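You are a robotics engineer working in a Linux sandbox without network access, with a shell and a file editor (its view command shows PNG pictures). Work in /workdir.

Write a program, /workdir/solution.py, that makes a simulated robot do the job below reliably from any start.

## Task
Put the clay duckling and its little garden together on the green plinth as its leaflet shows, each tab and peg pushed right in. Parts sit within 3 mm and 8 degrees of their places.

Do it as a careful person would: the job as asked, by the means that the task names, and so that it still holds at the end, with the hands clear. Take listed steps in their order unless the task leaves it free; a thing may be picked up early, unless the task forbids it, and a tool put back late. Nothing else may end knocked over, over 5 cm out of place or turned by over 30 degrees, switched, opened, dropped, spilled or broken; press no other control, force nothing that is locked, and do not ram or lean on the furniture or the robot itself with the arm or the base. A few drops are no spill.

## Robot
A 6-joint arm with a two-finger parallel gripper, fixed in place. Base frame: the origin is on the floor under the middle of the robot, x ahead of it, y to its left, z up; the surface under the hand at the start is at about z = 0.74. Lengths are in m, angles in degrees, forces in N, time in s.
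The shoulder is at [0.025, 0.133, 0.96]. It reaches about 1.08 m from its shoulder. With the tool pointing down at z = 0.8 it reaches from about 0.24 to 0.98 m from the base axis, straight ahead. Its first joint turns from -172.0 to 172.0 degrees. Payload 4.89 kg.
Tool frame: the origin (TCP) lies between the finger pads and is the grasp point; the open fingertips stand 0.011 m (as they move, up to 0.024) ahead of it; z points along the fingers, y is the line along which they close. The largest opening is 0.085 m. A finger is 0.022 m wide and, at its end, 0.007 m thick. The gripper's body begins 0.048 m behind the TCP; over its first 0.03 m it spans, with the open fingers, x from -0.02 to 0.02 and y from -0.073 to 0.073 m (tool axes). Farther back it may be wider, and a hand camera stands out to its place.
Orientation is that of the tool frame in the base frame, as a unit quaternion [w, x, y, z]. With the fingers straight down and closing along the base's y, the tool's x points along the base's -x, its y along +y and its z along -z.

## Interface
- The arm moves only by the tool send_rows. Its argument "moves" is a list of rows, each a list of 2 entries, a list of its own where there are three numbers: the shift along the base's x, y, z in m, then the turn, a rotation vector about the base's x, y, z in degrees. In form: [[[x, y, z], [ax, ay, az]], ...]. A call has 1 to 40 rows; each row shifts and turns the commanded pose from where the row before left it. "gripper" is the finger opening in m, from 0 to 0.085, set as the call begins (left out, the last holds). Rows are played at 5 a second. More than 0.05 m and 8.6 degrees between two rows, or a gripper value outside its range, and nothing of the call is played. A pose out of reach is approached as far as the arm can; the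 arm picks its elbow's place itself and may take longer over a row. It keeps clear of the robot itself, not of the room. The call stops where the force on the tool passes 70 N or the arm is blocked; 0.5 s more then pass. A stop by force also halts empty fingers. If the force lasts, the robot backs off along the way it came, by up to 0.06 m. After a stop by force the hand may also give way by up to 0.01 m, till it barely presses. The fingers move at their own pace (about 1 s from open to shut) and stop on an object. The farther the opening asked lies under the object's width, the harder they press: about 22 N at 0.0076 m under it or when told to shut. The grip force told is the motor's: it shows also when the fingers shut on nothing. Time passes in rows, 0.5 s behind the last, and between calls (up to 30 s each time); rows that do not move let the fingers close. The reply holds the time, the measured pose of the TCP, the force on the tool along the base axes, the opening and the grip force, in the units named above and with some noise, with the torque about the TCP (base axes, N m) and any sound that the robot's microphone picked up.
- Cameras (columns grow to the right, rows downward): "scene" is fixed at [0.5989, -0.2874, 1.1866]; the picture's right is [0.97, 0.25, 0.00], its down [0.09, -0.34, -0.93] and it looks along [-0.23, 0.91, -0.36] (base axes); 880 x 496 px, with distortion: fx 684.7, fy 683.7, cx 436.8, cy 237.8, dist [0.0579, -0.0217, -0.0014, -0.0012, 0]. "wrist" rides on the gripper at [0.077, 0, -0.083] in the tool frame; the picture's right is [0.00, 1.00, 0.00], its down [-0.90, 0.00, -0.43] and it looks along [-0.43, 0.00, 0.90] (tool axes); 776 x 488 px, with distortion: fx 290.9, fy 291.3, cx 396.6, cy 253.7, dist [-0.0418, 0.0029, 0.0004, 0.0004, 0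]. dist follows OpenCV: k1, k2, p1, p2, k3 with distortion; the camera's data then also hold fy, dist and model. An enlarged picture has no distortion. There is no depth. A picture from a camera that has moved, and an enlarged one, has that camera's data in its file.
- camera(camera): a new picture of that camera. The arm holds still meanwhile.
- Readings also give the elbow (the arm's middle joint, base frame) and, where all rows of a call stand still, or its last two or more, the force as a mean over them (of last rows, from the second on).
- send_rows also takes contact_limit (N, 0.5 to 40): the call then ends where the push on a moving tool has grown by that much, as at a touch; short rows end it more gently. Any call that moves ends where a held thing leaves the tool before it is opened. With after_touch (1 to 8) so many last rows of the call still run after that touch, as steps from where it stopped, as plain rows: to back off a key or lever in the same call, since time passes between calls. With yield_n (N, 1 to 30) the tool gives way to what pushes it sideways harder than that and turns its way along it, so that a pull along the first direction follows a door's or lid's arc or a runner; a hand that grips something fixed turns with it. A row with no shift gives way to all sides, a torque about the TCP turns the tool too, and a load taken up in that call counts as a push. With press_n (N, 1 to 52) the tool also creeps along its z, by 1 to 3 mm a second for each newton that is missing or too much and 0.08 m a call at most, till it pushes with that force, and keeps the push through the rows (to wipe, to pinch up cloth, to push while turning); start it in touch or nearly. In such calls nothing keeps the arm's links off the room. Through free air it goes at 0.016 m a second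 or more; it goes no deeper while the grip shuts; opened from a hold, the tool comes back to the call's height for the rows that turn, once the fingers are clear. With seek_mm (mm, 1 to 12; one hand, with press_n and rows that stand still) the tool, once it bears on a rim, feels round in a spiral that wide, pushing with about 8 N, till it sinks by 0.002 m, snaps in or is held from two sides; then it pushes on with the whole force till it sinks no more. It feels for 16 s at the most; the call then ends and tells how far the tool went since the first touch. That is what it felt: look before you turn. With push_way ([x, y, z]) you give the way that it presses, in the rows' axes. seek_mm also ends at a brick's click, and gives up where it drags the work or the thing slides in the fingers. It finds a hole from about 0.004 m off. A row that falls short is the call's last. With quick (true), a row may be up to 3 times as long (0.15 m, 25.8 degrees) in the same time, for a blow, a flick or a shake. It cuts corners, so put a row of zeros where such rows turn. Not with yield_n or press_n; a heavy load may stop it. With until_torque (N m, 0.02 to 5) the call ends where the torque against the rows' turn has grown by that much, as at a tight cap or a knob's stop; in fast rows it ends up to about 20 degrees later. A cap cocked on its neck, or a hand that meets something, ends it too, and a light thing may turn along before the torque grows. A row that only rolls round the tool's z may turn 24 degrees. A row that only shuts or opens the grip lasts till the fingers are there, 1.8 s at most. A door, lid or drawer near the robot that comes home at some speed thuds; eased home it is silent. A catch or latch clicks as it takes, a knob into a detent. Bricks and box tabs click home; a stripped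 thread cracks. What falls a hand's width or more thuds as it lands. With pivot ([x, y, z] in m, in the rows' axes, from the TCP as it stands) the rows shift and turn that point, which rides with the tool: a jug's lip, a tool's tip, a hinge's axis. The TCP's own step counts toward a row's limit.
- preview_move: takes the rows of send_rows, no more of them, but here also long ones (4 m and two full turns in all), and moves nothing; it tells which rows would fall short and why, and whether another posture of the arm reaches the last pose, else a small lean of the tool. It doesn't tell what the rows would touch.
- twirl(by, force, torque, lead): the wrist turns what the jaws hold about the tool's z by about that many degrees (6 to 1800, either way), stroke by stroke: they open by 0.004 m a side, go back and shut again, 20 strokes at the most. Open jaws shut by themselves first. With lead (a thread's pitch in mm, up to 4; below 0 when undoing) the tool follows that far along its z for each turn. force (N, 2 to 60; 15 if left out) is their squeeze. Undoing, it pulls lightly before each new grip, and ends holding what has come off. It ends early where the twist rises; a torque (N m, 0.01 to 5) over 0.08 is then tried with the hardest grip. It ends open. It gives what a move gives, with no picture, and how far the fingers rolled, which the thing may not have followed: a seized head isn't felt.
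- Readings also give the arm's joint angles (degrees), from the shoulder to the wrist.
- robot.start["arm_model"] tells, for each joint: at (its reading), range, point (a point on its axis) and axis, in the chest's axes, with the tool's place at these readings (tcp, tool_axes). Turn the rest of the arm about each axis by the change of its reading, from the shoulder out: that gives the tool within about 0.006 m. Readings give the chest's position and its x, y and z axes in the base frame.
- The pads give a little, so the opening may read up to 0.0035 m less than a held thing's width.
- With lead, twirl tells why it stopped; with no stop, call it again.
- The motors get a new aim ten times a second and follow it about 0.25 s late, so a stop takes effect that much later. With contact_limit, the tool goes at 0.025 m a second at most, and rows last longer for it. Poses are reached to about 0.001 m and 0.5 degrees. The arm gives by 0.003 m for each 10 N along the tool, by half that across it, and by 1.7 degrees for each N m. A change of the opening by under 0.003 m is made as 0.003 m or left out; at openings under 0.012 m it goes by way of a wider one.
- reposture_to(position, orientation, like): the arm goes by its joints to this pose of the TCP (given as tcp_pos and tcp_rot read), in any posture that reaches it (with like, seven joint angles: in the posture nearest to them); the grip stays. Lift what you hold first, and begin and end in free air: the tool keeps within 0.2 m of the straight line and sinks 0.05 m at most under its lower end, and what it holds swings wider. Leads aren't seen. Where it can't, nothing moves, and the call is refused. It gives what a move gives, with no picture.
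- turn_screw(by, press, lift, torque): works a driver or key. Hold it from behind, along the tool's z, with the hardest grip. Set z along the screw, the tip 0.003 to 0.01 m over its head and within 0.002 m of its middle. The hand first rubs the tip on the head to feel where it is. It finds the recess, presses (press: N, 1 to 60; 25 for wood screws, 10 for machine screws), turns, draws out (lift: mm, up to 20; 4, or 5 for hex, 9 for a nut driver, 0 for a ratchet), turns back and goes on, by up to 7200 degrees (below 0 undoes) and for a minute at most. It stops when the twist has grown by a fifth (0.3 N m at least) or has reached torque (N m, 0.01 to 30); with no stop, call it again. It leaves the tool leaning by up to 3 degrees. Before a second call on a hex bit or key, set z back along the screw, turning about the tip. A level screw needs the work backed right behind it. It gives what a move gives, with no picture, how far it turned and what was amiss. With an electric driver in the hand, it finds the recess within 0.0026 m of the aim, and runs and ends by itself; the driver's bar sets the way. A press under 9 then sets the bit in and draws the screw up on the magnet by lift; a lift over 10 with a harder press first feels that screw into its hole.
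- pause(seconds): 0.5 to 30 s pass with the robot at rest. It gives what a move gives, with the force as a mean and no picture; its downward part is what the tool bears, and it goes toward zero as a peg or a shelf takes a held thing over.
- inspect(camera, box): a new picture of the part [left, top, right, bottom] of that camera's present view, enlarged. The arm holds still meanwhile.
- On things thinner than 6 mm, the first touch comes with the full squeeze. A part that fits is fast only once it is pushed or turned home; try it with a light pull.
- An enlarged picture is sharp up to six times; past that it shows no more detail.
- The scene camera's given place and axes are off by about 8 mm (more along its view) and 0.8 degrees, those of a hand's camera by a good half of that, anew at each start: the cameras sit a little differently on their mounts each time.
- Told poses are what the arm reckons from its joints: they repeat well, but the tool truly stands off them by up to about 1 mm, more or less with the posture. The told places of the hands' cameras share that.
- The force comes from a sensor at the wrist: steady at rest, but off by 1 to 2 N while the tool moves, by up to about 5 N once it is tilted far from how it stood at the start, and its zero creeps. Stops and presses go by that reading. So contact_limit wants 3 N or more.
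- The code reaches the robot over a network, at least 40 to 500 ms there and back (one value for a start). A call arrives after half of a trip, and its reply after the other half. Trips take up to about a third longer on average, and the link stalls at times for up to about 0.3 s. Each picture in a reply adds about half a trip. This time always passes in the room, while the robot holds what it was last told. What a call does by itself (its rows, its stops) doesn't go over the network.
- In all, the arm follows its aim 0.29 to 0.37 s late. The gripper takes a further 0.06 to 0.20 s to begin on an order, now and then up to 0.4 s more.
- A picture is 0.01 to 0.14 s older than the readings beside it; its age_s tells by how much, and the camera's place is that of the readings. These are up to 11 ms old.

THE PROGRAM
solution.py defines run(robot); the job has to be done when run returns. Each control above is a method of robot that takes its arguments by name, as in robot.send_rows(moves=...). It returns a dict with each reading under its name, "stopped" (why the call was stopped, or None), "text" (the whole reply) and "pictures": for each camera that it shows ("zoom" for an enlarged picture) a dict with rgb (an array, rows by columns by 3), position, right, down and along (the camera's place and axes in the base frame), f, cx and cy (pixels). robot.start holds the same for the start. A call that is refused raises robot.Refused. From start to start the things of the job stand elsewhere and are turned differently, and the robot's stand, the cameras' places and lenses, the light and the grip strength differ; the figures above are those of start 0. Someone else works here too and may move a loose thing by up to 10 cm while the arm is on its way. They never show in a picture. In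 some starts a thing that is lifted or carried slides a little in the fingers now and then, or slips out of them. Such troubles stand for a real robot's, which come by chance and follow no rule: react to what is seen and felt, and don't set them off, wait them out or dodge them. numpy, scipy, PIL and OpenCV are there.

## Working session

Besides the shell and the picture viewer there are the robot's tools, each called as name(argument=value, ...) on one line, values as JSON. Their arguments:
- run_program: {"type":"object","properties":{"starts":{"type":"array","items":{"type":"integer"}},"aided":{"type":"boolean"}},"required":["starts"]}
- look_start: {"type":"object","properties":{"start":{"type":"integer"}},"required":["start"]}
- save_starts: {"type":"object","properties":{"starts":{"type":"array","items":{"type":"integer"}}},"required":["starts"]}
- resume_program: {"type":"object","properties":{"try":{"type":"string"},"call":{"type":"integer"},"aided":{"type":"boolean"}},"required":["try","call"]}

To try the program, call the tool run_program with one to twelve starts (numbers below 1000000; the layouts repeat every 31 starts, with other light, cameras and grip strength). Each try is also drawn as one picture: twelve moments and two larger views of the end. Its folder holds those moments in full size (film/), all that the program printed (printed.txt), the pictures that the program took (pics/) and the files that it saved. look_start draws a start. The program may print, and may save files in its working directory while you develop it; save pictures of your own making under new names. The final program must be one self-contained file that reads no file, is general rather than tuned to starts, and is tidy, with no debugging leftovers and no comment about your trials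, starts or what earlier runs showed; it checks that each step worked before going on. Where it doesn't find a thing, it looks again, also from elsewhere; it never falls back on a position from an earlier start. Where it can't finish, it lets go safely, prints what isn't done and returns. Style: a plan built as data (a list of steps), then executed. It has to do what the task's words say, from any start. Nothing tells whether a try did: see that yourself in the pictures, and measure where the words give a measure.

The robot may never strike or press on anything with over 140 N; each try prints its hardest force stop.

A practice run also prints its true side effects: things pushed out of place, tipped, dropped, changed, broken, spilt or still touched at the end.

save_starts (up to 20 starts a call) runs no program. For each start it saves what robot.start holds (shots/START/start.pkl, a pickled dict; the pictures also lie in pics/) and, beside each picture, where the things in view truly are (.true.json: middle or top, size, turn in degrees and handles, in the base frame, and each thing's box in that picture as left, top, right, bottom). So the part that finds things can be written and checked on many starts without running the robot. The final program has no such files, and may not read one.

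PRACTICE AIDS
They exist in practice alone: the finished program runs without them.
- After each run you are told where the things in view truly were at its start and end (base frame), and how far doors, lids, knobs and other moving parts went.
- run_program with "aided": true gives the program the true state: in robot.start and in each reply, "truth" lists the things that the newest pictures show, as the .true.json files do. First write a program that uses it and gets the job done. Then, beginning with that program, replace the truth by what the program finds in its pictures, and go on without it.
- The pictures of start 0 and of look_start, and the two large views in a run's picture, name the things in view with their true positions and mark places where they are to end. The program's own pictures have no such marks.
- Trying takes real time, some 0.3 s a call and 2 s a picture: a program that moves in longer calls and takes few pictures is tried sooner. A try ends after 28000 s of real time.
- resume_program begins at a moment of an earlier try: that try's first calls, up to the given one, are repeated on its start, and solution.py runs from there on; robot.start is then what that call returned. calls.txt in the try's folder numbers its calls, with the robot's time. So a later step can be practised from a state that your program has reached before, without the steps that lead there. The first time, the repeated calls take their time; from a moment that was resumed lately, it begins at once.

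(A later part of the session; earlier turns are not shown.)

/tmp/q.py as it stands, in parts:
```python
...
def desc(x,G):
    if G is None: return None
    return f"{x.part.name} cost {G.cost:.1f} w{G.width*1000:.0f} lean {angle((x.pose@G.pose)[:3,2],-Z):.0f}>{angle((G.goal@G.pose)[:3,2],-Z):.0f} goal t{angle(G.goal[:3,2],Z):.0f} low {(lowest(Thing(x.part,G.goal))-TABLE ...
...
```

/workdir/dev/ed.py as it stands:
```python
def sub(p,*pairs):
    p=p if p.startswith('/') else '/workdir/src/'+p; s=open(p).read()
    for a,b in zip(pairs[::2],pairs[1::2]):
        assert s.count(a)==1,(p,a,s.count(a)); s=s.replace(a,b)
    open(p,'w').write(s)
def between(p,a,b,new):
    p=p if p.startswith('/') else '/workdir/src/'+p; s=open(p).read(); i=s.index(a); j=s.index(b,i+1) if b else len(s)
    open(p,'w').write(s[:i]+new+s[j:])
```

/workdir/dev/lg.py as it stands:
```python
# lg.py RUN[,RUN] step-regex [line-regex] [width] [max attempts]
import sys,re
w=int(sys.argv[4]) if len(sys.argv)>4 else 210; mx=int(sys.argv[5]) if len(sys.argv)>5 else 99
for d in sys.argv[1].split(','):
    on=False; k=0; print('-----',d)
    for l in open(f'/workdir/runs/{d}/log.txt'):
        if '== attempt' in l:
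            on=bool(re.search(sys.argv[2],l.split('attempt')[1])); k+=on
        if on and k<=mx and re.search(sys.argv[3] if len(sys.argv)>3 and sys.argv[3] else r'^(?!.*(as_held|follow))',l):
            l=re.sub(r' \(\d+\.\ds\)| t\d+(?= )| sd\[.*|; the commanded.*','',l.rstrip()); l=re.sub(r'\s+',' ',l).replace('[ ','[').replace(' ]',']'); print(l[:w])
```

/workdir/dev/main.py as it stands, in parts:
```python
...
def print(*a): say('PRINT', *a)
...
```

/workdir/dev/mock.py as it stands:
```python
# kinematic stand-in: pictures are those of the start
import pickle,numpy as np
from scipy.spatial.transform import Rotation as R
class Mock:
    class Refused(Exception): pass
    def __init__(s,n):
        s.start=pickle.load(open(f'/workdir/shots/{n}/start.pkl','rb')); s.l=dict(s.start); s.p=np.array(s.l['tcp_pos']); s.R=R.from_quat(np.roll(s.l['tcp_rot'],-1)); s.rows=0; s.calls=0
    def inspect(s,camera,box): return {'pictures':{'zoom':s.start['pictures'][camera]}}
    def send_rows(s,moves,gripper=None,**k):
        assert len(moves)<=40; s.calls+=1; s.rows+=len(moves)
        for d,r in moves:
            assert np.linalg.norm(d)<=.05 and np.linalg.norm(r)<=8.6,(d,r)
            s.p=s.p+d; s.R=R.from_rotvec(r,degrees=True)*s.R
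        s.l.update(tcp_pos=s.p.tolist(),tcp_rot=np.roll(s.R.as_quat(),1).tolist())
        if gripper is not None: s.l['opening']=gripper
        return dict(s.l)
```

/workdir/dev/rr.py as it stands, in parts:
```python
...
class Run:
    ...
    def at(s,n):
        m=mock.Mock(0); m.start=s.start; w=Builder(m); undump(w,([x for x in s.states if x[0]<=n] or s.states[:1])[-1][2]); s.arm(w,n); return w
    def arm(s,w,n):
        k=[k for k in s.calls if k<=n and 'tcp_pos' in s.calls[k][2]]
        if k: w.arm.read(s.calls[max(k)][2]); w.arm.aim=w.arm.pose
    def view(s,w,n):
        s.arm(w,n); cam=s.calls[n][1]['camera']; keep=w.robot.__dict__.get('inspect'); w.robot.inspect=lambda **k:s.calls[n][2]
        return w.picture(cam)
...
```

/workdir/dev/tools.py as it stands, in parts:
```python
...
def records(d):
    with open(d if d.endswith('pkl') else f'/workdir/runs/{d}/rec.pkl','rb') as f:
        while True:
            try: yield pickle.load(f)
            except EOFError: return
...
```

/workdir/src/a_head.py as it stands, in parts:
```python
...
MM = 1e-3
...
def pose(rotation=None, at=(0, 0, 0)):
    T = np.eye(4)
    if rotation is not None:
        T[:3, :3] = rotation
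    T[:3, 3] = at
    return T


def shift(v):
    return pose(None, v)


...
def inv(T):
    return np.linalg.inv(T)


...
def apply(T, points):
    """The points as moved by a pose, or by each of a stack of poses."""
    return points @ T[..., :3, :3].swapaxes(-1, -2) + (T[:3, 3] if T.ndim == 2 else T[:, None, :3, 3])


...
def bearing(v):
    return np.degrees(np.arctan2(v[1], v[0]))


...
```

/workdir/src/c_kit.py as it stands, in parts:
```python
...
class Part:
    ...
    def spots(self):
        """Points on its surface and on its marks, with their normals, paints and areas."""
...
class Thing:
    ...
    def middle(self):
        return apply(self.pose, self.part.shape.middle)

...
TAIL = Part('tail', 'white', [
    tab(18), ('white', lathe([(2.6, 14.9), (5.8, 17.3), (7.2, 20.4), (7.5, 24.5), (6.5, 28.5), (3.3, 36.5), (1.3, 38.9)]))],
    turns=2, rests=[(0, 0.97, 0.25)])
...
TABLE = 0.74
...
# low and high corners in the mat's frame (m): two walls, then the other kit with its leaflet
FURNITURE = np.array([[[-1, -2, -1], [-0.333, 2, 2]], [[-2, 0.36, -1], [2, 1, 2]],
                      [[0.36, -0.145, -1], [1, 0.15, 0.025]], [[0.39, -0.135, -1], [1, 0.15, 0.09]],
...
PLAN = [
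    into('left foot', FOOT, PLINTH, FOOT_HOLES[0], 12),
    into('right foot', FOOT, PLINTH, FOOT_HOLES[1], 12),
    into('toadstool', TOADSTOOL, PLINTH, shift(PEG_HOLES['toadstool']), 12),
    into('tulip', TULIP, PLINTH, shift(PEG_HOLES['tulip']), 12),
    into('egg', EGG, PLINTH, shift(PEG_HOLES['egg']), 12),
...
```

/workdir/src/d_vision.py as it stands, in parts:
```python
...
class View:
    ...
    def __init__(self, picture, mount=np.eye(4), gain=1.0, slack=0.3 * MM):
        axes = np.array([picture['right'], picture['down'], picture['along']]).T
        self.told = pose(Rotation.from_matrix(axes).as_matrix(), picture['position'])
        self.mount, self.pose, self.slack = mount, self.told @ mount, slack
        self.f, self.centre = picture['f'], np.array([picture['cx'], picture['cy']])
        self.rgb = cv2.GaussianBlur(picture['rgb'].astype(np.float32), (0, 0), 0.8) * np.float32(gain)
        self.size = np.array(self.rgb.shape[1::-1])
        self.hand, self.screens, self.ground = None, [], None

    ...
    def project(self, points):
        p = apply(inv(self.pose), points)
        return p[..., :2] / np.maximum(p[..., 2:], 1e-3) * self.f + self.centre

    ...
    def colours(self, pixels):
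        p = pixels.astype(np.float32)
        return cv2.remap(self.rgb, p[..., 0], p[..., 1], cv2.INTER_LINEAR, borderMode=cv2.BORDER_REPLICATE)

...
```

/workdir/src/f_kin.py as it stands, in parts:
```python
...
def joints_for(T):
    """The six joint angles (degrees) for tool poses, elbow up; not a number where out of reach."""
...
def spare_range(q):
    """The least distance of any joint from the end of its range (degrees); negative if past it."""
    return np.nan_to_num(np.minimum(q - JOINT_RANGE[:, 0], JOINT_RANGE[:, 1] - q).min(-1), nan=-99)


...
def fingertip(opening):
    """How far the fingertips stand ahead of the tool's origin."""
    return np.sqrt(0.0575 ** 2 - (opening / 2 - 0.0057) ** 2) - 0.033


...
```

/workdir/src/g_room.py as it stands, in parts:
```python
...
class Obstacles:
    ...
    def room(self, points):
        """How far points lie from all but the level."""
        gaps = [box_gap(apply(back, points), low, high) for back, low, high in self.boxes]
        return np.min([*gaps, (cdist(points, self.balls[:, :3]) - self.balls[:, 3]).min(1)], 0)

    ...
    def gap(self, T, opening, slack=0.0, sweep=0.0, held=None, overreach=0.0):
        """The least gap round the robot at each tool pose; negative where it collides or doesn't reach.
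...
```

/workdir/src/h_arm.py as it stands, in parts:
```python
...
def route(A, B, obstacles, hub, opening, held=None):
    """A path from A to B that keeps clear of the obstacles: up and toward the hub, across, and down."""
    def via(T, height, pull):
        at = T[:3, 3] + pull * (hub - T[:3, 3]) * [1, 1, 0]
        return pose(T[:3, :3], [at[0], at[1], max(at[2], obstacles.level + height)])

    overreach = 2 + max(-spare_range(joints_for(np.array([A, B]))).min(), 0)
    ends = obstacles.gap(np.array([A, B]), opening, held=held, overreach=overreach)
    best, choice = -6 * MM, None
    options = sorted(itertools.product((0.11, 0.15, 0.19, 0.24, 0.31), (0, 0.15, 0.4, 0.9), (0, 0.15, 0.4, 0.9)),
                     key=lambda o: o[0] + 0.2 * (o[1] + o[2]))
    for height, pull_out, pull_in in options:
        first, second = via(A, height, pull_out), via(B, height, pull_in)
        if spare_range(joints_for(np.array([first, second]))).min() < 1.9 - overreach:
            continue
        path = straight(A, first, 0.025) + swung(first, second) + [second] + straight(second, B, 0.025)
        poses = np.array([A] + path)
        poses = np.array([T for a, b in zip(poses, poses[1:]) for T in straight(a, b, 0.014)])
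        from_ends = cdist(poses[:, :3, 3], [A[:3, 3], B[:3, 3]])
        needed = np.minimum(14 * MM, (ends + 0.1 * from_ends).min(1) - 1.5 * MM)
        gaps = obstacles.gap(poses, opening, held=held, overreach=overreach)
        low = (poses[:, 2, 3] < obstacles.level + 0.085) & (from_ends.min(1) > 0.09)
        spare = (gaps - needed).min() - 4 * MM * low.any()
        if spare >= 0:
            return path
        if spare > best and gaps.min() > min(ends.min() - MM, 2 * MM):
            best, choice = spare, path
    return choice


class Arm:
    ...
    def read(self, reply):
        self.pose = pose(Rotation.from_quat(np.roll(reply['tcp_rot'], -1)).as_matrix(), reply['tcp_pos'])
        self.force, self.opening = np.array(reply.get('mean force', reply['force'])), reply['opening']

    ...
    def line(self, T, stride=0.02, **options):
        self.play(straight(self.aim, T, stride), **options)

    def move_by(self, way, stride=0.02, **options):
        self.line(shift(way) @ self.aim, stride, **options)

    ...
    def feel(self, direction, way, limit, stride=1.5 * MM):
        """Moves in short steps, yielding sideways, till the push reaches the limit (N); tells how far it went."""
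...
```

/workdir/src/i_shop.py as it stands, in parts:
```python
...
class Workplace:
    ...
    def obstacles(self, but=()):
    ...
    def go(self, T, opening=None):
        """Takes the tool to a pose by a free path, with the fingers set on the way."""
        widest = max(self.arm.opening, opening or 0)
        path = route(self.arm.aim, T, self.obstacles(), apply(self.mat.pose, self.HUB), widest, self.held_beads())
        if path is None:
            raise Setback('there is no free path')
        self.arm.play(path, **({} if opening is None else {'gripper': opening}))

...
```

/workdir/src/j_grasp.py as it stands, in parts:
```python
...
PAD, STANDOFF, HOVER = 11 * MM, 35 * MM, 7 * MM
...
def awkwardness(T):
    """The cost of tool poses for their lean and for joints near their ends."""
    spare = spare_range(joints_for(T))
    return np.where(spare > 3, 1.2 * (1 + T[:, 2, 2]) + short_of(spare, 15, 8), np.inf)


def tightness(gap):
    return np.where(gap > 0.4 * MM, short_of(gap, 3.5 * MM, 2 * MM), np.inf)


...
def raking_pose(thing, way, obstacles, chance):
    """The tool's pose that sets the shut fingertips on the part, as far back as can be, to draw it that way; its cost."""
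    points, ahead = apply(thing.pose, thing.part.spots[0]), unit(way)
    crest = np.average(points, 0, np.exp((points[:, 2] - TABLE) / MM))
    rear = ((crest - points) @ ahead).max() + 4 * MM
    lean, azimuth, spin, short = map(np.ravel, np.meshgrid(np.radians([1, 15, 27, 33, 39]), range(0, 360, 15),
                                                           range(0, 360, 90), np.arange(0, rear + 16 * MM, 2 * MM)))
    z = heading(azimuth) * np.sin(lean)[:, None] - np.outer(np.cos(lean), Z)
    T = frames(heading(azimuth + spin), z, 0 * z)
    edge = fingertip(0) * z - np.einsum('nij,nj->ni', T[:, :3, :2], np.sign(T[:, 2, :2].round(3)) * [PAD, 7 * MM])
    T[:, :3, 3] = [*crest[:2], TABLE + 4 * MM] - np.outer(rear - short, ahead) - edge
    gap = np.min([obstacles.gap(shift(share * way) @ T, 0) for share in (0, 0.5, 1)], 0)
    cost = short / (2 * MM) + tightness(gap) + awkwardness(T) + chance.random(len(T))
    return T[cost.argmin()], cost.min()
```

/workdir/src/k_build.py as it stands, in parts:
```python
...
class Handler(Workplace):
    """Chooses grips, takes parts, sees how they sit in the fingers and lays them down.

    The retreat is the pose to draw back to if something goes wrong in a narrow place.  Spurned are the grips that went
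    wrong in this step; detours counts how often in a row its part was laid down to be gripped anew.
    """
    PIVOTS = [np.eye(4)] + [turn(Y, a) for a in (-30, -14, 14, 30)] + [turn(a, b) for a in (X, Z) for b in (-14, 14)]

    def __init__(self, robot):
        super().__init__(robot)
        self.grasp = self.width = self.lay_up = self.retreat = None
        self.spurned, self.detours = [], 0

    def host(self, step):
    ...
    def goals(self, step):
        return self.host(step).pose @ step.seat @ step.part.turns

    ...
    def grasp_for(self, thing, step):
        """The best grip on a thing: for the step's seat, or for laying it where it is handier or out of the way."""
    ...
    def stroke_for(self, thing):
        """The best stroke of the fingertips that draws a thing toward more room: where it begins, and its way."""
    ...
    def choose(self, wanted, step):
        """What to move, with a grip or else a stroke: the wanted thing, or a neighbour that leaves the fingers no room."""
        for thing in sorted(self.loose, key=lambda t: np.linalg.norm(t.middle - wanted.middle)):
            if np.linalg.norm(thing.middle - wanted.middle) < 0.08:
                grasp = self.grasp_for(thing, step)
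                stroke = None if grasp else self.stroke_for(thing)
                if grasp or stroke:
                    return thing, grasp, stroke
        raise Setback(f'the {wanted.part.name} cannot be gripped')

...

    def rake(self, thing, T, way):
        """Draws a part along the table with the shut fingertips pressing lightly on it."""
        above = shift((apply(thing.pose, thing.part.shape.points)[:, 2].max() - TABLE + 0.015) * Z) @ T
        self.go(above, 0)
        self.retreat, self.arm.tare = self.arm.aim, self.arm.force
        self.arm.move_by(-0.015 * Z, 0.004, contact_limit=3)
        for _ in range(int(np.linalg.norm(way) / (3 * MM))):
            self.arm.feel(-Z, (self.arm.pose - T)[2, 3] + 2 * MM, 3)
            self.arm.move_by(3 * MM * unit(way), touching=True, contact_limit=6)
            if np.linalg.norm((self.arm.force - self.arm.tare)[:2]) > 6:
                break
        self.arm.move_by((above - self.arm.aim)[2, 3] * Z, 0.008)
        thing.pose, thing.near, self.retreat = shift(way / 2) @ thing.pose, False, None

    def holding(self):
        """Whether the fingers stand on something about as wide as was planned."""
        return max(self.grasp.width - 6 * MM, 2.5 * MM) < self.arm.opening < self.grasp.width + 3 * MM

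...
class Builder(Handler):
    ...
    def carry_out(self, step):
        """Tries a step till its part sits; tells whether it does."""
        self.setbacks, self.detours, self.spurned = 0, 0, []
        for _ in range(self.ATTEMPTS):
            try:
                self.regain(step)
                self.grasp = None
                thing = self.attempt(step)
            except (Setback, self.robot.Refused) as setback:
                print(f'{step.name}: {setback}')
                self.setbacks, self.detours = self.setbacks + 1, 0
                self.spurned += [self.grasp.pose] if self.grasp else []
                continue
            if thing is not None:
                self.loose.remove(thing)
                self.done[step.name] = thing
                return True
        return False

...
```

View /tmp/a.png

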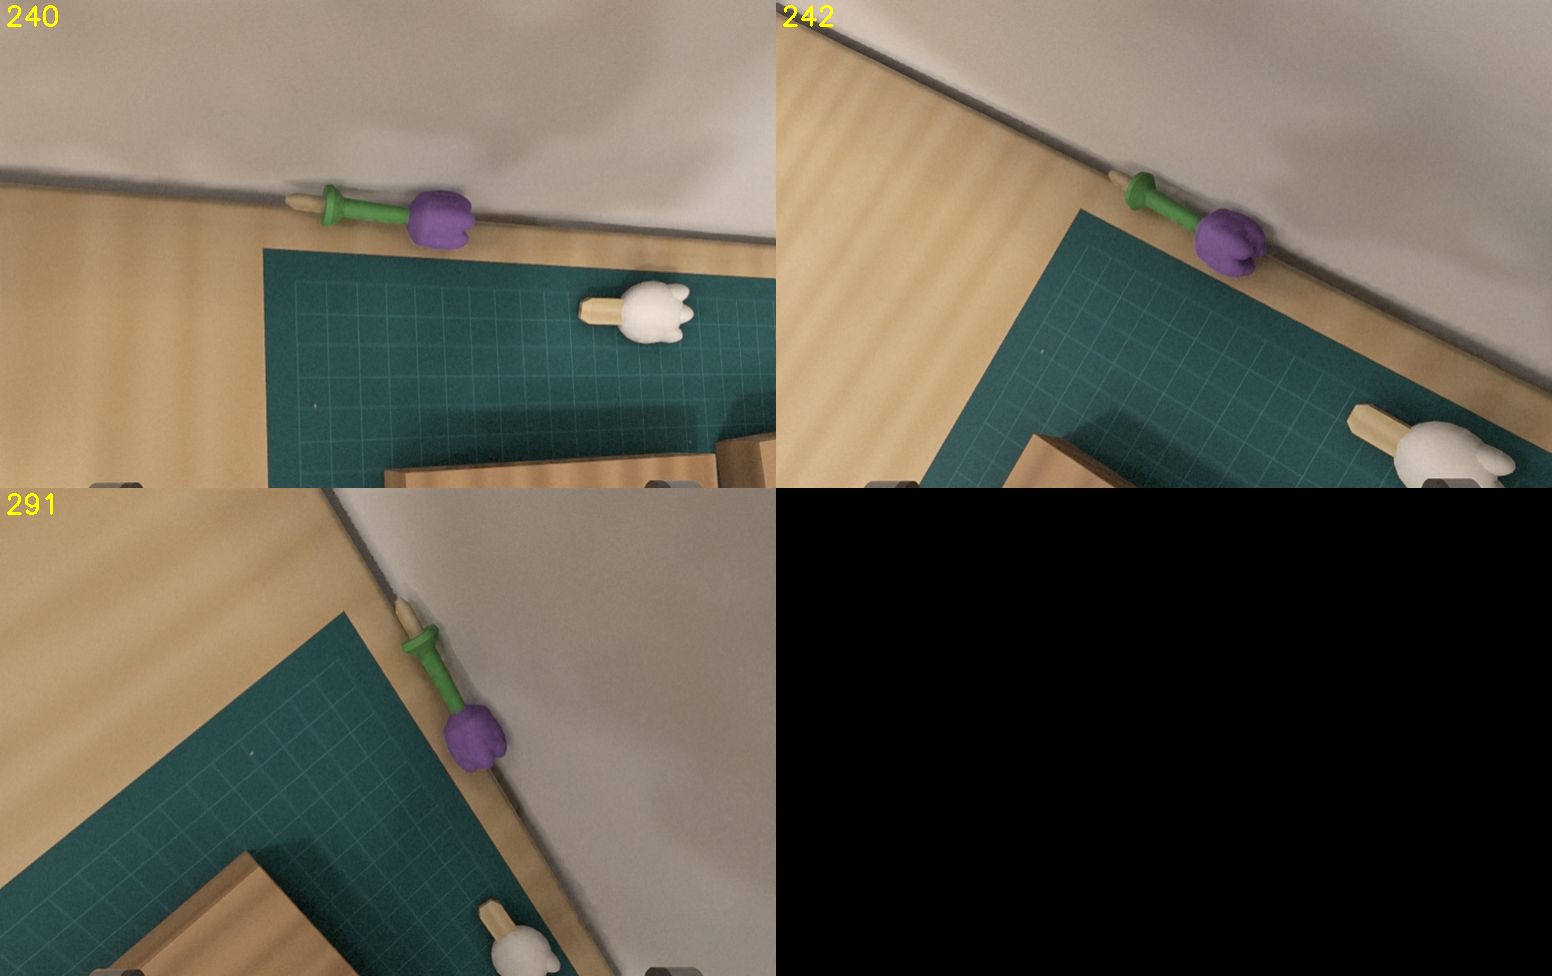

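```bash
cd /workdir && cat > /tmp/w.py <<'E'
exec(open('/workdir/dev/rr.py').read())
for d,name,ns in (('017_start4','tulip',(223,242,297,345,394,442,659,709)),('017_start5','wing',(395,442,492,592))):
    R=Run(d)
    for n,k,s in R.states:
        if k=='found' and n in ns:
            w=R.at(n); M=w.mat.pose
            for t in w.loose:
                p=apply(inv(M)@t.pose,t.part.shape.points)
                if t.part.name==name and p[:,0].min()<-.3: print(d,n,(p[:,0].min()*1000).round(1),apply(inv(M),t.middle)*1000, 'axis',(inv(M)@t.pose)[:3,2])
    print('mat',M[:3,3]*1000,bearing(M[:3,0]))
    # rectified strips: level z=TABLE, mat x -360..-310
    ims=[]
    for n in ([221,223,240,242,291] if name=='tulip' else [393,395,440,442]):
        if R.calls[n][0]!='inspect': continue
        v=R.view(w,n); y0=-.113 if name=='tulip' else -.186
        gx,gy=np.meshgrid(np.arange(-.360,-.305,.0002),np.arange(y0-.07,y0+.07,.0002))
        P=apply(M,np.stack([gx,gy,0*gx],-1).reshape(-1,3)).reshape(*gx.shape,3); P[...,2]=TABLE
        im=np.clip(v.colours(v.project(P))*1.3,0,255).astype(np.uint8)[:,:,::-1].copy()
        for x in (-.35,-.34,-.33,-.32): c=int((x+.36)/.0002); im[:30,c]=(0,0,255); im[-30:,c]=(0,0,255)
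        cv2.putText(im,f'{n} eye x{apply(inv(M),v.eye)[0]*1000:.0f}',(5,60),0,.6,(0,255,255),2); ims.append(im)
    cv2.imwrite(f'/tmp/w_{name}.png',np.hstack(ims))
a,b=cv2.imread('/tmp/w_tulip.png'),cv2.imread('/tmp/w_wing.png'); h=min(len(a),len(b)); cv2.imwrite('/tmp/a.png',np.hstack([a[:h],b[:h]]))
E
python3 /tmp/w.py
```

```text
017_start4 223 -326.7 [-318.62 -112.15    7.81] axis [0.1  0.99 0.06]
017_start4 242 -338.9 [-330.98 -113.52    7.72] axis [0.08 0.99 0.07]
017_start4 297 -340.1 [-332.04 -113.62    7.86] axis [0.07 1.   0.07]
017_start4 345 -340.3 [-332.23 -113.35    7.66] axis [0.07 1.   0.07]
017_start4 394 -339.5 [-331.43 -114.14    7.73] axis [0.1  0.99 0.07]
017_start4 442 -339.7 [-331.01 -114.03    7.2 ] axis [0.14 0.99 0.06]
017_start4 659 -339.4 [-327.08 -128.16    7.93] axis [-0.13  0.99  0.07]
017_start4 709 -340.1 [-327.83 -127.95    7.96] axis [-0.13  0.99  0.06]
mat [485.86 599.84 740.07] -45.04043836747683
017_start5 395 -336.0 [-325.36 -186.82    6.91] axis [ 0.3   0.94 -0.12]
017_start5 442 -336.0 [-325.87 -186.31    7.19] axis [ 0.27  0.94 -0.21]
017_start5 492 -338.2 [-327.61 -185.72    5.39] axis [0.3  0.95 0.12]
017_start5 592 -339.4 [-329.26 -186.59    5.66] axis [0.27 0.96 0.12]
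mat [484.65 598.75 740.23] -44.98923273518187
```

View /tmp/a.png

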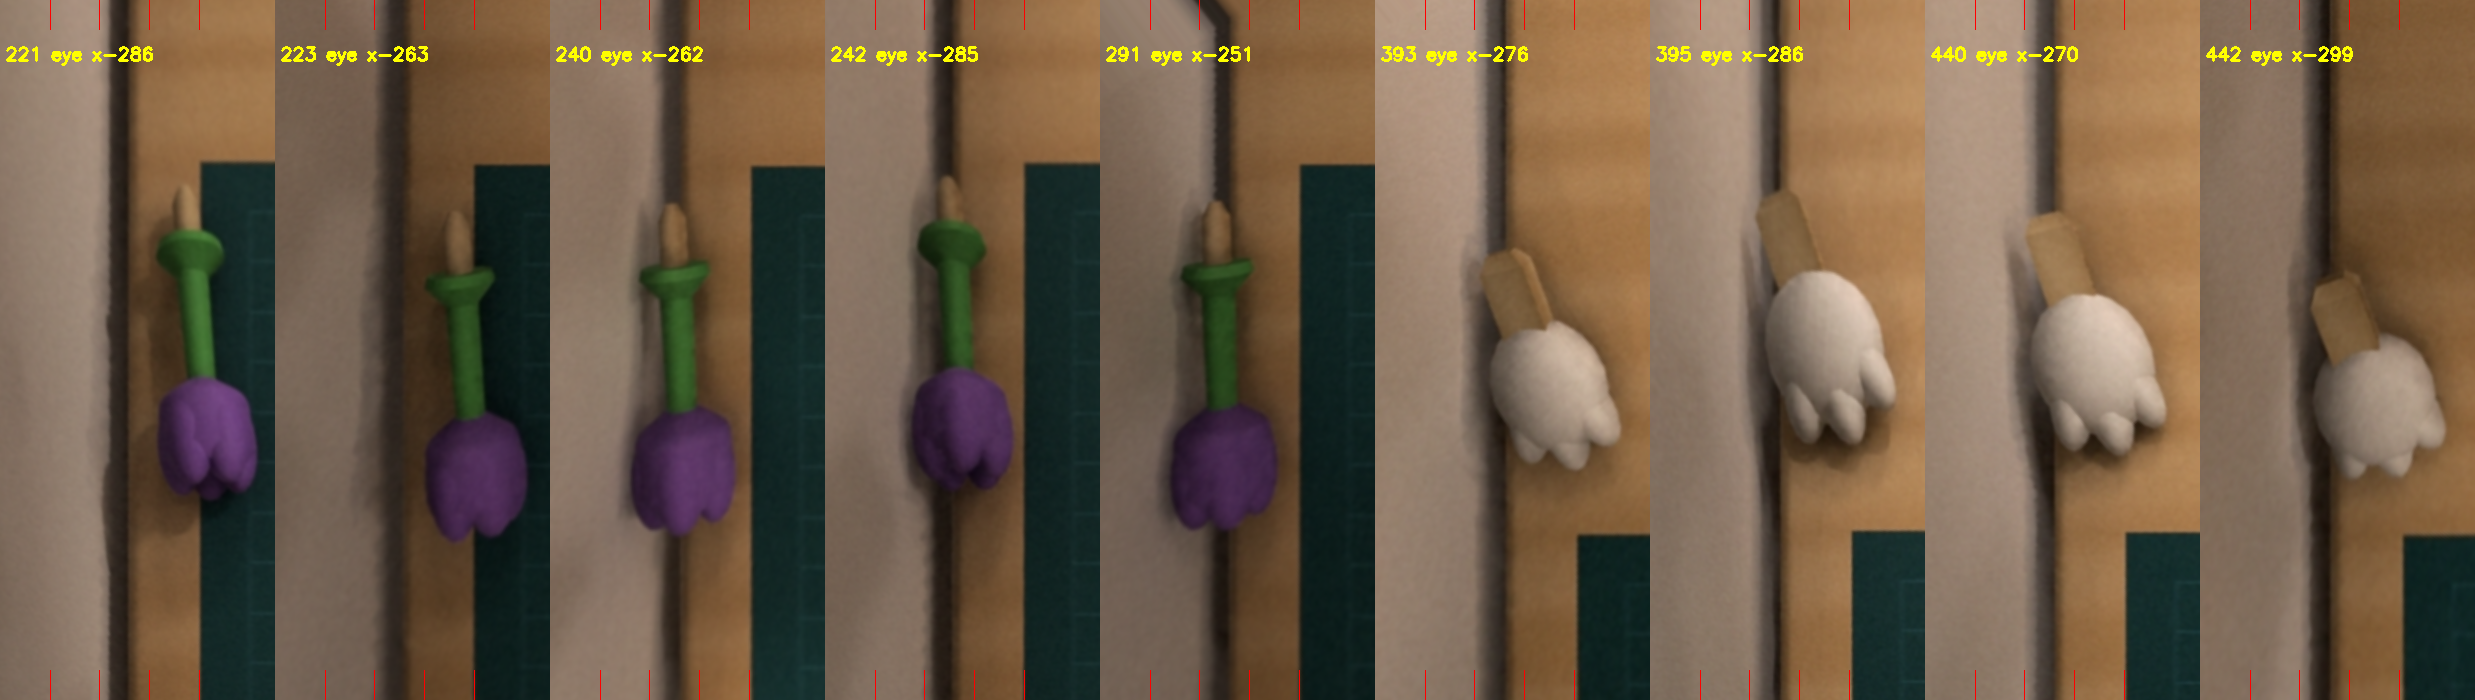

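```bash
cd /workdir && cat > /tmp/w2.py <<'E'
exec(open('/workdir/dev/rr.py').read())
ims=[]
for d in ['017_start%d'%k for k in (1,2,3,6,7,9,10,12,13,14)]+['016_start0','016_start8','016_start11']:
    calls={}; n=0; st=None
    R=Run.__new__(Run); R.calls={}; R.states=[]
    for r in records(d):
        if r[0]=='start': R.start=r[2]; continue
        if r[0]=='state':
            R.states.append((r[2][0],r[1],r[2][1]))
            if r[1]=='survey': break
            continue
        n+=1; R.calls[n]=r
    w=R.at(n); M=w.mat.pose; best=None
    for k,r in R.calls.items():
        if r[0]=='inspect' and r[1]['camera']=='wrist':
            e=apply(inv(M),np.array(r[2]['pictures']['zoom']['position']))
            if k>3 and (best is None or e[0]+abs(e[1]+.1)<best[0]): best=(e[0]+abs(e[1]+.1),k)
    v=R.view(w,best[1]); y0=-.15
    gx,gy=np.meshgrid(np.arange(-.360,-.305,.0004),np.arange(y0-.1,y0+.1,.0004))
    P=apply(M,np.stack([gx,gy,0*gx],-1).reshape(-1,3)).reshape(*gx.shape,3); P[...,2]=TABLE
    im=np.clip(v.colours(v.project(P))*1.3,0,255).astype(np.uint8)[:,:,::-1].copy()
    for x in (-.35,-.34,-.33,-.32): c=int((x+.36)/.0004); im[:30,c]=(0,0,255); im[-30:,c]=(0,0,255)
    cv2.putText(im,d[9:],(5,60),0,.6,(0,255,255),2); ims.append(im)
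cv2.imwrite('/tmp/a.png',np.hstack(ims))
E
python3 /tmp/w2.py; cat /tmp/q.py; cat dev/tools.py | head -40; cat dev/ed.py
```

```text
import sys,resource; sys.path.insert(0,'/workdir/dev')
from rr import *
def desc(x,G):
    if G is None: return None
    return f"{x.part.name} cost {G.cost:.1f} w{G.width*1000:.0f} lean {angle((x.pose@G.pose)[:3,2],-Z):.0f}>{angle((G.goal@G.pose)[:3,2],-Z):.0f} goal t{angle(G.goal[:3,2],Z):.0f} low {(lowest(Thing(x.part,G.goal))-TABLE)*1000:.0f} spare {(hand_bottom((x.pose@G.pose)[None],np.array([G.width]),G.slack)[0]-TABLE)*1000:.1f} y{G.pose[:3,1]}"
if __name__=='__main__':
  for d in sys.argv[1].split(','):
    R=Run(d,False); w=R.at([s for s in R.states if s[2]['plinth']][0][0]); del R; print('==',d,len(w.loose))
    for t in w.loose: t.near=True
    for st in PLAN:
        c=sorted([t for t in w.loose if t.part is st.part and t.score>.3],key=lambda t:np.linalg.norm(t.middle-w.goals(st)[0][:3,3]))
        if c:
            x=c[0]; t0=time.time()
            try: y,G,sk=w.choose(x,st)
            except Setback: y,G=x,None
            if G is None or y is not x or G.cost>float(sys.argv[2]): print(st.name,round(angle(x.pose[:3,2],Z)),'r%.0f'%np.degrees(np.arcsin(x.pose[2,0])),(apply(inv(w.mat.pose),x.middle)*1000).round(),'OTHER' if y is not x else '',desc(y,G),round(time.time()-t0,1),flush=True)
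            w.loose.remove(x)
        else: print(st.name,'MISSING')
        b=Thing(st.part,w.goals(st)[0]); b.near=True; w.done[st.name]=b
  print('rss',resource.getrusage(0).ru_maxrss//1000)
import sys,os,pickle,glob
def load(*names):
    g={}
    for n in names: exec(compile(open('/workdir/src/'+n+'.py').read(),n,'exec'),g)
    return g
def draw(g,view,items,crop=None,scale=1,raw=False):
    import cv2,numpy as np
    im=np.clip(view.rgb[:,:,::-1],0,255).astype(np.uint8).copy()
    if scale!=1: im=cv2.resize(im,None,fx=scale,fy=scale,interpolation=cv2.INTER_LINEAR)
    for th in items:
        l=g['contour'](th,view,int(60+3000*th.part.shape.radius))
        off,sure,_=g['seek_edges'](view,l,3)
        for p,s in zip(l.pixels,sure):
            cv2.circle(im,tuple(np.round(((p+.5)*scale-.5)*16).astype(int).tolist()),16,(0,255,0) if s>0.2 else (255,0,255),-1,cv2.LINE_AA,4)
    return im
def montage(ims,fn,cols=4,size=None):
    import cv2,numpy as np
    if size is None: size=ims[0].shape[1::-1]
    ims=[cv2.resize(i,size,interpolation=cv2.INTER_AREA) for i in ims]
    while len(ims)%cols: ims.append(np.zeros_like(ims[0]))
    cv2.imwrite(fn,np.vstack([np.hstack(ims[i:i+cols]) for i in range(0,len(ims),cols)]))
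def undist(p):
    import cv2,numpy as np
    if 'dist' not in p: return p
    K=np.array([[p['f'],0,p['cx']],[0,p['fy'],p['cy']],[0,0,1.]]); K2=K.copy(); K2[1,1]=p['f']
    q={k:v for k,v in p.items() if k!='dist'}; q['rgb']=cv2.undistort(p['rgb'],K,np.array(p['dist']),None,K2); return q

def loadall(upto='~'):
    return load(*[os.path.basename(f)[:-3] for f in sorted(glob.glob('/workdir/src/*.py')) if os.path.basename(f)<upto+'~'])
def truth(s):
    import json
    th={}
    for cam in('scene','wrist'):
        for t in json.load(open(f'/workdir/shots/{s}/pics/000_{cam}.true.json'))['things']: th[t['name'],tuple(t['centre'])]=t
    return list(th.values())
def records(d):
    with open(d if d.endswith('pkl') else f'/workdir/runs/{d}/rec.pkl','rb') as f:
        while True:
            try: yield pickle.load(f)
            except EOFError: return
def sub(p,*pairs):
    p=p if p.startswith('/') else '/workdir/src/'+p; s=open(p).read()
    for a,b in zip(pairs[::2],pairs[1::2]):
        assert s.count(a)==1,(p,a,s.count(a)); s=s.replace(a,b)
    open(p,'w').write(s)
def between(p,a,b,new):
    p=p if p.startswith('/') else '/workdir/src/'+p; s=open(p).read(); i=s.index(a); j=s.index(b,i+1) if b else len(s)
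    open(p,'w').write(s[:i]+new+s[j:])
```

View /tmp/a.png

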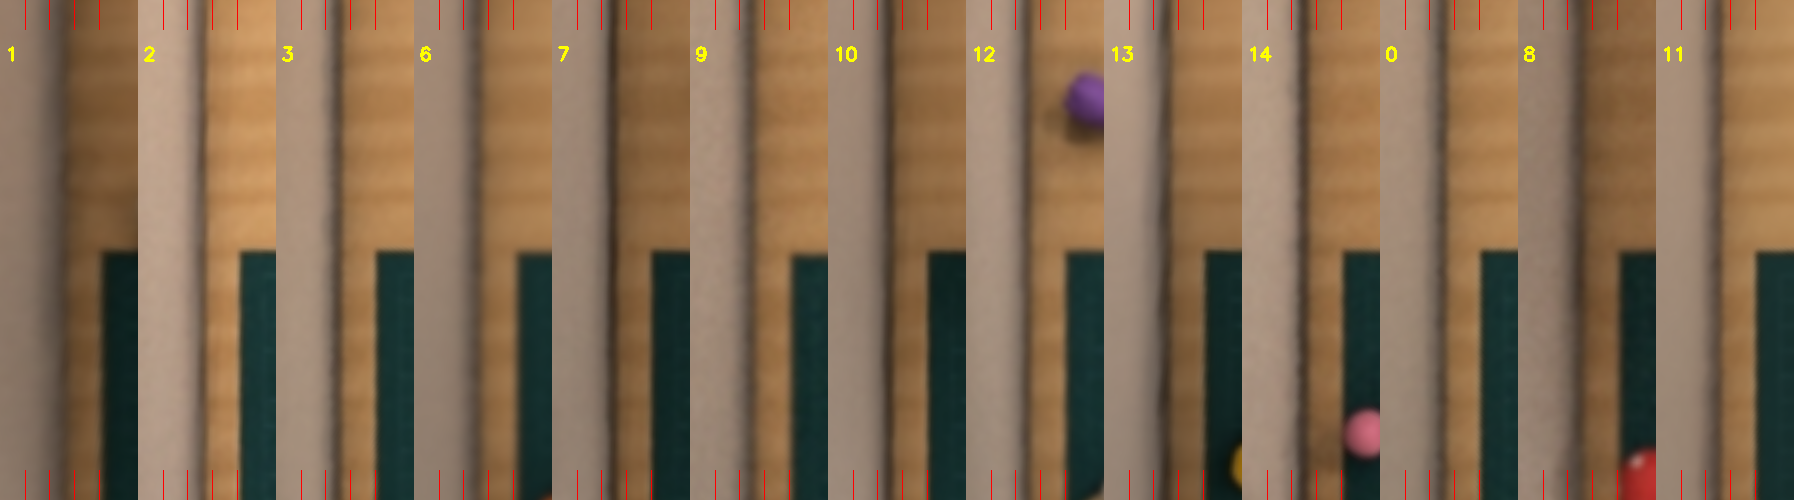

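```bash
cd /workdir && cat > /tmp/e.py <<'E'
exec(open('/workdir/dev/ed.py').read())
sub('c_kit.py','[-0.333, 2, 2]','[-0.34, 2, 2]')
sub('j_grasp.py','np.radians([1, 15, 27, 33, 39])','np.radians([1, 15, 27, 33, 39, 46, 53])')
between('k_build.py','    def rake(self','    def holding','''    def rake(self, thing, T, way):
        """Sets the shut fingertips down behind a part, or on its back, and draws it along the table."""
        above = shift((apply(thing.pose, thing.part.shape.points)[:, 2].max() - TABLE + 5 * MM) * Z) @ T
        self.go(above @ shift(-0.015 * Z), 0)
        self.retreat, self.arm.tare, thing.near = self.arm.aim, self.arm.force, False
        self.arm.line(above, 0.004, contact_limit=3)
        self.arm.feel(-Z, (self.arm.pose - T)[2, 3] + 2 * MM, 2)
        self.arm.move_by(way, 0.003, touching=True, contact_limit=8)
        self.arm.move_by((self.retreat - self.arm.aim)[2, 3] * Z, 0.008)
        self.retreat = None

''')
sub('h_arm.py','''    overreach = 2 + max(''','''    if np.isnan(joints_for(B)).any():
        return None
    overreach = 2 + max(''', '''        if spare_range(joints_for(np.array([first, second]))).min() < 1.9 - overreach:''','''        if spare_range(joints_for(np.array([first, second]))).min() < max(1.9 - overreach, -90):''')
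E
python3 /tmp/e.py; cat > /tmp/q4.py <<'E'
exec(open('/tmp/q.py').read().split("if __name__")[0])
for d,name,ns in (('017_start4','tulip',(223,297,659)),('017_start5','left wing',(395,592))):
    R=Run(d,False); st=[s for s in PLAN if s.name==name][0]
    for n in ns:
        w=R.at(n); M=w.mat.pose
        t=min([t for t in w.loose if t.part is st.part],key=lambda t:apply(inv(M),t.middle)[0])
        G=w.grasp_for(t,st); print(d,n,desc(t,G))
        if G: T=inv(M)@t.pose@G.pose; print('    z',T[:3,2],'y',T[:3,1],'gap',w.obstacles([t]).gap((t.pose@G.pose)[None],G.width,G.slack,STANDOFF)*1000, 'tip',apply(G.pose,fingertip(G.width)*Z)*1000)
        sk=w.stroke_for(t)
        if sk:
            T=inv(M)@sk[0]; c=apply(T,np.array([[x,y,fingertip(0)/MM] for x in(-11,11) for y in (-7,7)])*MM); p=apply(inv(M)@t.pose,t.part.spots[0]); cr=np.average(p,0,np.exp(p[:,2]/MM))
            print('    rake z',T[:3,2],'y',T[:3,1],'way',M[:3,:3].T@sk[1]*1000,'low corner',c[c[:,2].argsort()[:2]].mean(0)*1000,'crest',cr*1000)
R=Run('017_start7',False); w=R.at(361)
print(w.held, [s[:2] for s in R.states[-2:]])
E
python3 /tmp/q4.py
```

```text
017_start4 223 tulip cost 4.5 w22 lean 53>55 goal t0 low 10 spare 0.8 y[ 0.68 -0.04  0.73]
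    z [-0.63 -0.48 -0.61] y [-0.61  0.79 -0.  ] gap [0.96] tip [ 4.32  0.38 46.16]
    rake z [-0.63 -0.   -0.78] y [-0.78  0.    0.63] way [ 35.36 -35.35   0.04] low corner [-326.9   -81.55    3.58] crest [-316.72  -91.73   17.29]
017_start4 297 tulip cost 17.5 w60 lean 30>30 goal t86 low 3 spare -0.6 y[-0.07  0.07 -1.  ]
    z [-0.5  -0.   -0.87] y [ 0. -1.  0.] gap [0.69] tip [-2.65 -3.4  29.77]
    rake z [-0.54 -0.   -0.84] y [-0.84  0.    0.54] way [50.    0.01  0.03] low corner [-325.83  -93.03    3.58] crest [-330.74  -93.03   17.59]
017_start4 659 tulip cost 13.5 w60 lean 30>30 goal t86 low 3 spare -0.1 y[ 0.13  0.07 -0.99]
    z [-0.5  -0.   -0.87] y [ 0. -1.  0.] gap [1.17] tip [ 1.53 -2.81 29.99]
    rake z [-0.63 -0.   -0.78] y [-0.78 -0.    0.63] way [50.    0.04  0.03] low corner [-327.15 -107.71    3.78] crest [-329.88 -107.72   17.67]
017_start5 395 wing cost 19.1 w44 lean 45>63 goal t102 low 3 spare -0.4 y[0.28 0.17 0.94]
    z [-0.71  0.   -0.71] y [-0.  1.  0.] gap [0.85] tip [ 5.42  0.63 20.77]
    rake z [-0.8  0.  -0.6] y [-0.6 -0.   0.8] way [50.  0. -0.] low corner [-329.59 -186.84    3.36] crest [-323.26 -186.78   11.94]
017_start5 592 wing cost 29.9 w45 lean 30>8 goal t84 low 3 spare -0.7 y[-0.22  0.19 -0.96]
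    z [-0.5   0.   -0.87] y [-0. -1. -0.] gap [0.41] tip [ 0.24 -1.4  22.28]
    rake z [-0.8  0.  -0.6] y [-0.6 -0.   0.8] way [ 48.29 -12.95  -0.02] low corner [-329.98 -177.96    3.52] crest [-330.26 -177.86   12.39]
None [(345, 'tail'), (349, 'found')]
```

```bash
cd /workdir && cat > /tmp/e.py <<'E'
exec(open('/workdir/dev/ed.py').read())
sub('j_grasp.py','''    T[:, :3, 3] = [*crest[:2], TABLE + 4 * MM] - np.outer(rear - short, ahead) - edge
    gap = np.min([obstacles.gap(shift(share * way) @ T, 0) for share in (0, 0.5, 1)], 0)
    cost = short / (2 * MM) + tightness(gap) + awkwardness(T) + chance.random(len(T))''',
'''    T[:, :3, 3] = [*crest[:2], max(crest[2] - 6 * MM, TABLE + 4 * MM)] - np.outer(rear - short, ahead) - edge
    cost = short / (1.5 * MM) + awkwardness(T) + chance.random(len(T))
    for share in (0, 0.5, 1):
        free = cost < np.inf
        cost[free] += tightness(obstacles.gap(shift(share * way) @ T[free], 0)) / 2''',
'np.arange(0, rear + 16 * MM, 2 * MM)','np.arange(0, rear + 6 * MM, MM)')
sub('k_build.py','''                stroke = None if grasp else self.stroke_for(thing)
                if grasp or stroke:''','''                cornered = self.obstacles([thing]).room(thing.middle[None] + 0.1 * Z)[0] < 0.03
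                poor = not grasp or (cornered and grasp.cost > 10 + 4 * self.strokes)
                stroke = self.stroke_for(thing) if poor else None
                if grasp or stroke:''',
'''        self.spurned, self.detours = [], 0
''','''        self.spurned, self.detours, self.strokes = [], 0, 0
''','''        self.setbacks, self.detours, self.spurned = 0, 0, []''','''        self.setbacks, self.detours, self.strokes, self.spurned = 0, 0, 0, []''',
'''        self.arm.move_by((self.retreat - self.arm.aim)[2, 3] * Z, 0.008)
        self.retreat = None
''','''        self.arm.move_by((self.retreat - self.arm.aim)[2, 3] * Z, 0.008)
        self.retreat, self.strokes = None, self.strokes + 1
''','''    wrong in this step; detours counts how often in a row its part was laid down to be gripped anew.''','''    wrong in this step; detours counts how often in a row its part was laid down to be gripped anew, strokes how often
    it was raked.''')
E
python3 /tmp/e.py; time python3 /tmp/q4.py | grep -v '^    z'; python3 dev/lg.py 017_start7 tail '' 200; cat > /tmp/q5.py <<'E'
exec(open('/workdir/dev/rr.py').read())
R=Run('017_start7',False); w=R.at(349); st=PLAN[6]
t=[t for t in w.loose if t.part is TAIL][0]; G=w.grasp_for(t,st)
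for gl in w.goals(st):
  for dd in (0,st.depth+HOVER,st.depth+.02):
    T=gl@shift(dd*Z)@G.pose; print(dd,T[:3,3],T[:3,2],joints_for(T),joints_for(shift(.03*Z)@T))
E
python3 /tmp/q5.py
```

```text
017_start4 223 tulip cost 4.5 w22 lean 53>55 goal t0 low 10 spare 0.8 y[ 0.68 -0.04  0.73]
    rake z [-0.72 -0.   -0.7 ] y [-0.7   0.    0.72] way [ 43.31 -24.99   0.04] low corner [-328.72  -84.8    11.28] crest [-316.72  -91.73   17.29]
017_start4 297 tulip cost 17.5 w60 lean 30>30 goal t86 low 3 spare -0.6 y[-0.07  0.07 -1.  ]
    rake z [-0.72 -0.   -0.7 ] y [-0.7   0.    0.72] way [ 48.3  -12.93   0.04] low corner [-329.23  -93.43   11.59] crest [-330.74  -93.03   17.59]
017_start4 659 tulip cost 13.5 w60 lean 30>30 goal t86 low 3 spare -0.1 y[ 0.13  0.07 -0.99]
    rake z [-0.72 -0.   -0.7 ] y [-0.7  -0.    0.72] way [50.    0.04  0.03] low corner [-327.16 -107.71   11.67] crest [-329.88 -107.72   17.67]
017_start5 395 wing cost 19.1 w44 lean 45>63 goal t102 low 3 spare -0.4 y[0.28 0.17 0.94]
    rake z [-0.8  0.  -0.6] y [-0.6 -0.   0.8] way [50.  0. -0.] low corner [-330.59 -186.84    5.94] crest [-323.26 -186.78   11.94]
017_start5 592 wing cost 29.9 w45 lean 30>8 goal t84 low 3 spare -0.7 y[-0.22  0.19 -0.96]
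    rake z [-0.8  0.  -0.6] y [-0.6 -0.   0.8] way [ 48.29 -12.95  -0.02] low corner [-330.94 -177.7     6.4 ] crest [-330.26 -177.86   12.39]
None [(345, 'tail'), (349, 'found')]
----- 017_start7
#345 == attempt tail
#349 find tail s0.77 t75.3 y108.3 [e[0.6 0.5 0.8] y108.0]
#349 grasp_for tail cost 3.4 w15.0 lean 45>24 goal z0.793 y[1. 0. 0.]
#357 feel gone 1.2/4.1: 0.0:0.1/0.6 0.8:0.2/1.1 1.2:2.0/0.9 1.2:2.3/0.8
#359 take opening 14.4
#361 see_hold True tail s0.57 t74.7 y108.5 [e[0.9 0.1 0.6] y108.0] d[-0.41 -0.8 0.17] r[0.18 -0.49 0.12]
Traceback (most recent call last):
 File "solution.py", line 2119, in run
 _run(r)
 ~~~~^^^
 File "solution.py", line 2004, in run
 if builder.build():
 ~~~~~~~~~~~~~^^
 File "solution.py", line 1999, in build
 return all(self.carry_out(step) for step in self.open_steps())
 File "solution.py", line 1999, in <genexpr>
 return all(self.carry_out(step) for step in self.open_steps())
 ~~~~~~~~~~~~~~^^^^^^
 File "solution.py", line 1954, in carry_out
 thing = self.attempt(step)
 File "solution.py", line 1939, in attempt
 self.line_up(step)
 ~~~~~~~~~~~~^^^^^^
 File "solution.py", line 1874, in line_up
 self.go(above[np.minimum(self.obstacles().gap(above, self.width, held=self.held_beads()), 8 * MM).argmax()])
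 ~~~~~~~^^^^^^^^^^^^^^^^^^^^^^^^^^^^^^^^^^^^^^^^^^^^^^^^^^^^^^^^^^^^^^^^^^^^^^^^^^^^^^^^^^^^^^^^^^^^^^^^^^^^^
 File "solution.py", line 1149, in go
 path = route(self.arm.aim, T, self.obstacles(), apply(self.mat.pose, self.HUB), widest, self.held_beads())
 File "solution.py", line 1017, in route
 path = straight(A, first, 0.025) + swung(first, second) + [second] + straight(second, B, 0.025)
 ~~~~~^^^^^^^^^^^^^^^
 File "solution.py", line 995, in swung
 turning = Rotation.from_matrix(fine[1:, :3, :3] @ fine[:-1, :3, :3].swapaxes(1, 2)).magnitude()
 ~~~~~~~~~~~~~~~~~~~~^^^^^^^^^^^^^^^^^^^^^^^^^^^^^^^^^^^^^^^^^^^^^^^^^^^^^
 File "scipy/spatial/transform/_rotation.pyx", line 1159, in scipy.spatial.transform._rotation.Rotation.from_matrix
numpy.linalg.LinAlgError: SVD did not converge

time 759.3 wall {'inspect': 191.71068263053894, 'send_rows': 1063.0043549537659} cpu 151.036714732 rss 204
0 [0.59 0.56 0.83] [-0.28 -0.3  -0.91] [37.44 63.57 35.27 74.98 93.98 -7.48] [37.44 62.68 32.61 71.43 93.98 -7.48]
0.021 [0.61 0.57 0.84] [-0.28 -0.3  -0.91] [37.62 67.87 24.91 68.9  93.91 -7.32] [37.62 67.75 20.76 64.64 93.91 -7.32]
0.034 [0.61 0.58 0.85] [-0.28 -0.3  -0.91] [37.72 72.06 15.34 63.52 93.87 -7.23] [37.72 74.3   6.36 56.78 93.87 -7.23]
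0 [0.61 0.57 0.8 ] [-0.69 -0.72 -0.09] [ 38.64    nan    nan    nan  97.28 179.93] [ 38.64    nan    nan    nan  97.28 179.93]
0.021 [0.62 0.58 0.81] [-0.69 -0.72 -0.09] [ 38.76    nan    nan    nan  97.15 179.94] [ 38.76    nan    nan    nan  97.15 179.94]
0.034 [0.63 0.59 0.82] [-0.69 -0.72 -0.09] [ 38.84    nan    nan    nan  97.08 179.95] [ 38.84    nan    nan    nan  97.08 179.95]
real	0m58.612s
user	0m58.917s
sys	0m0.379s
```

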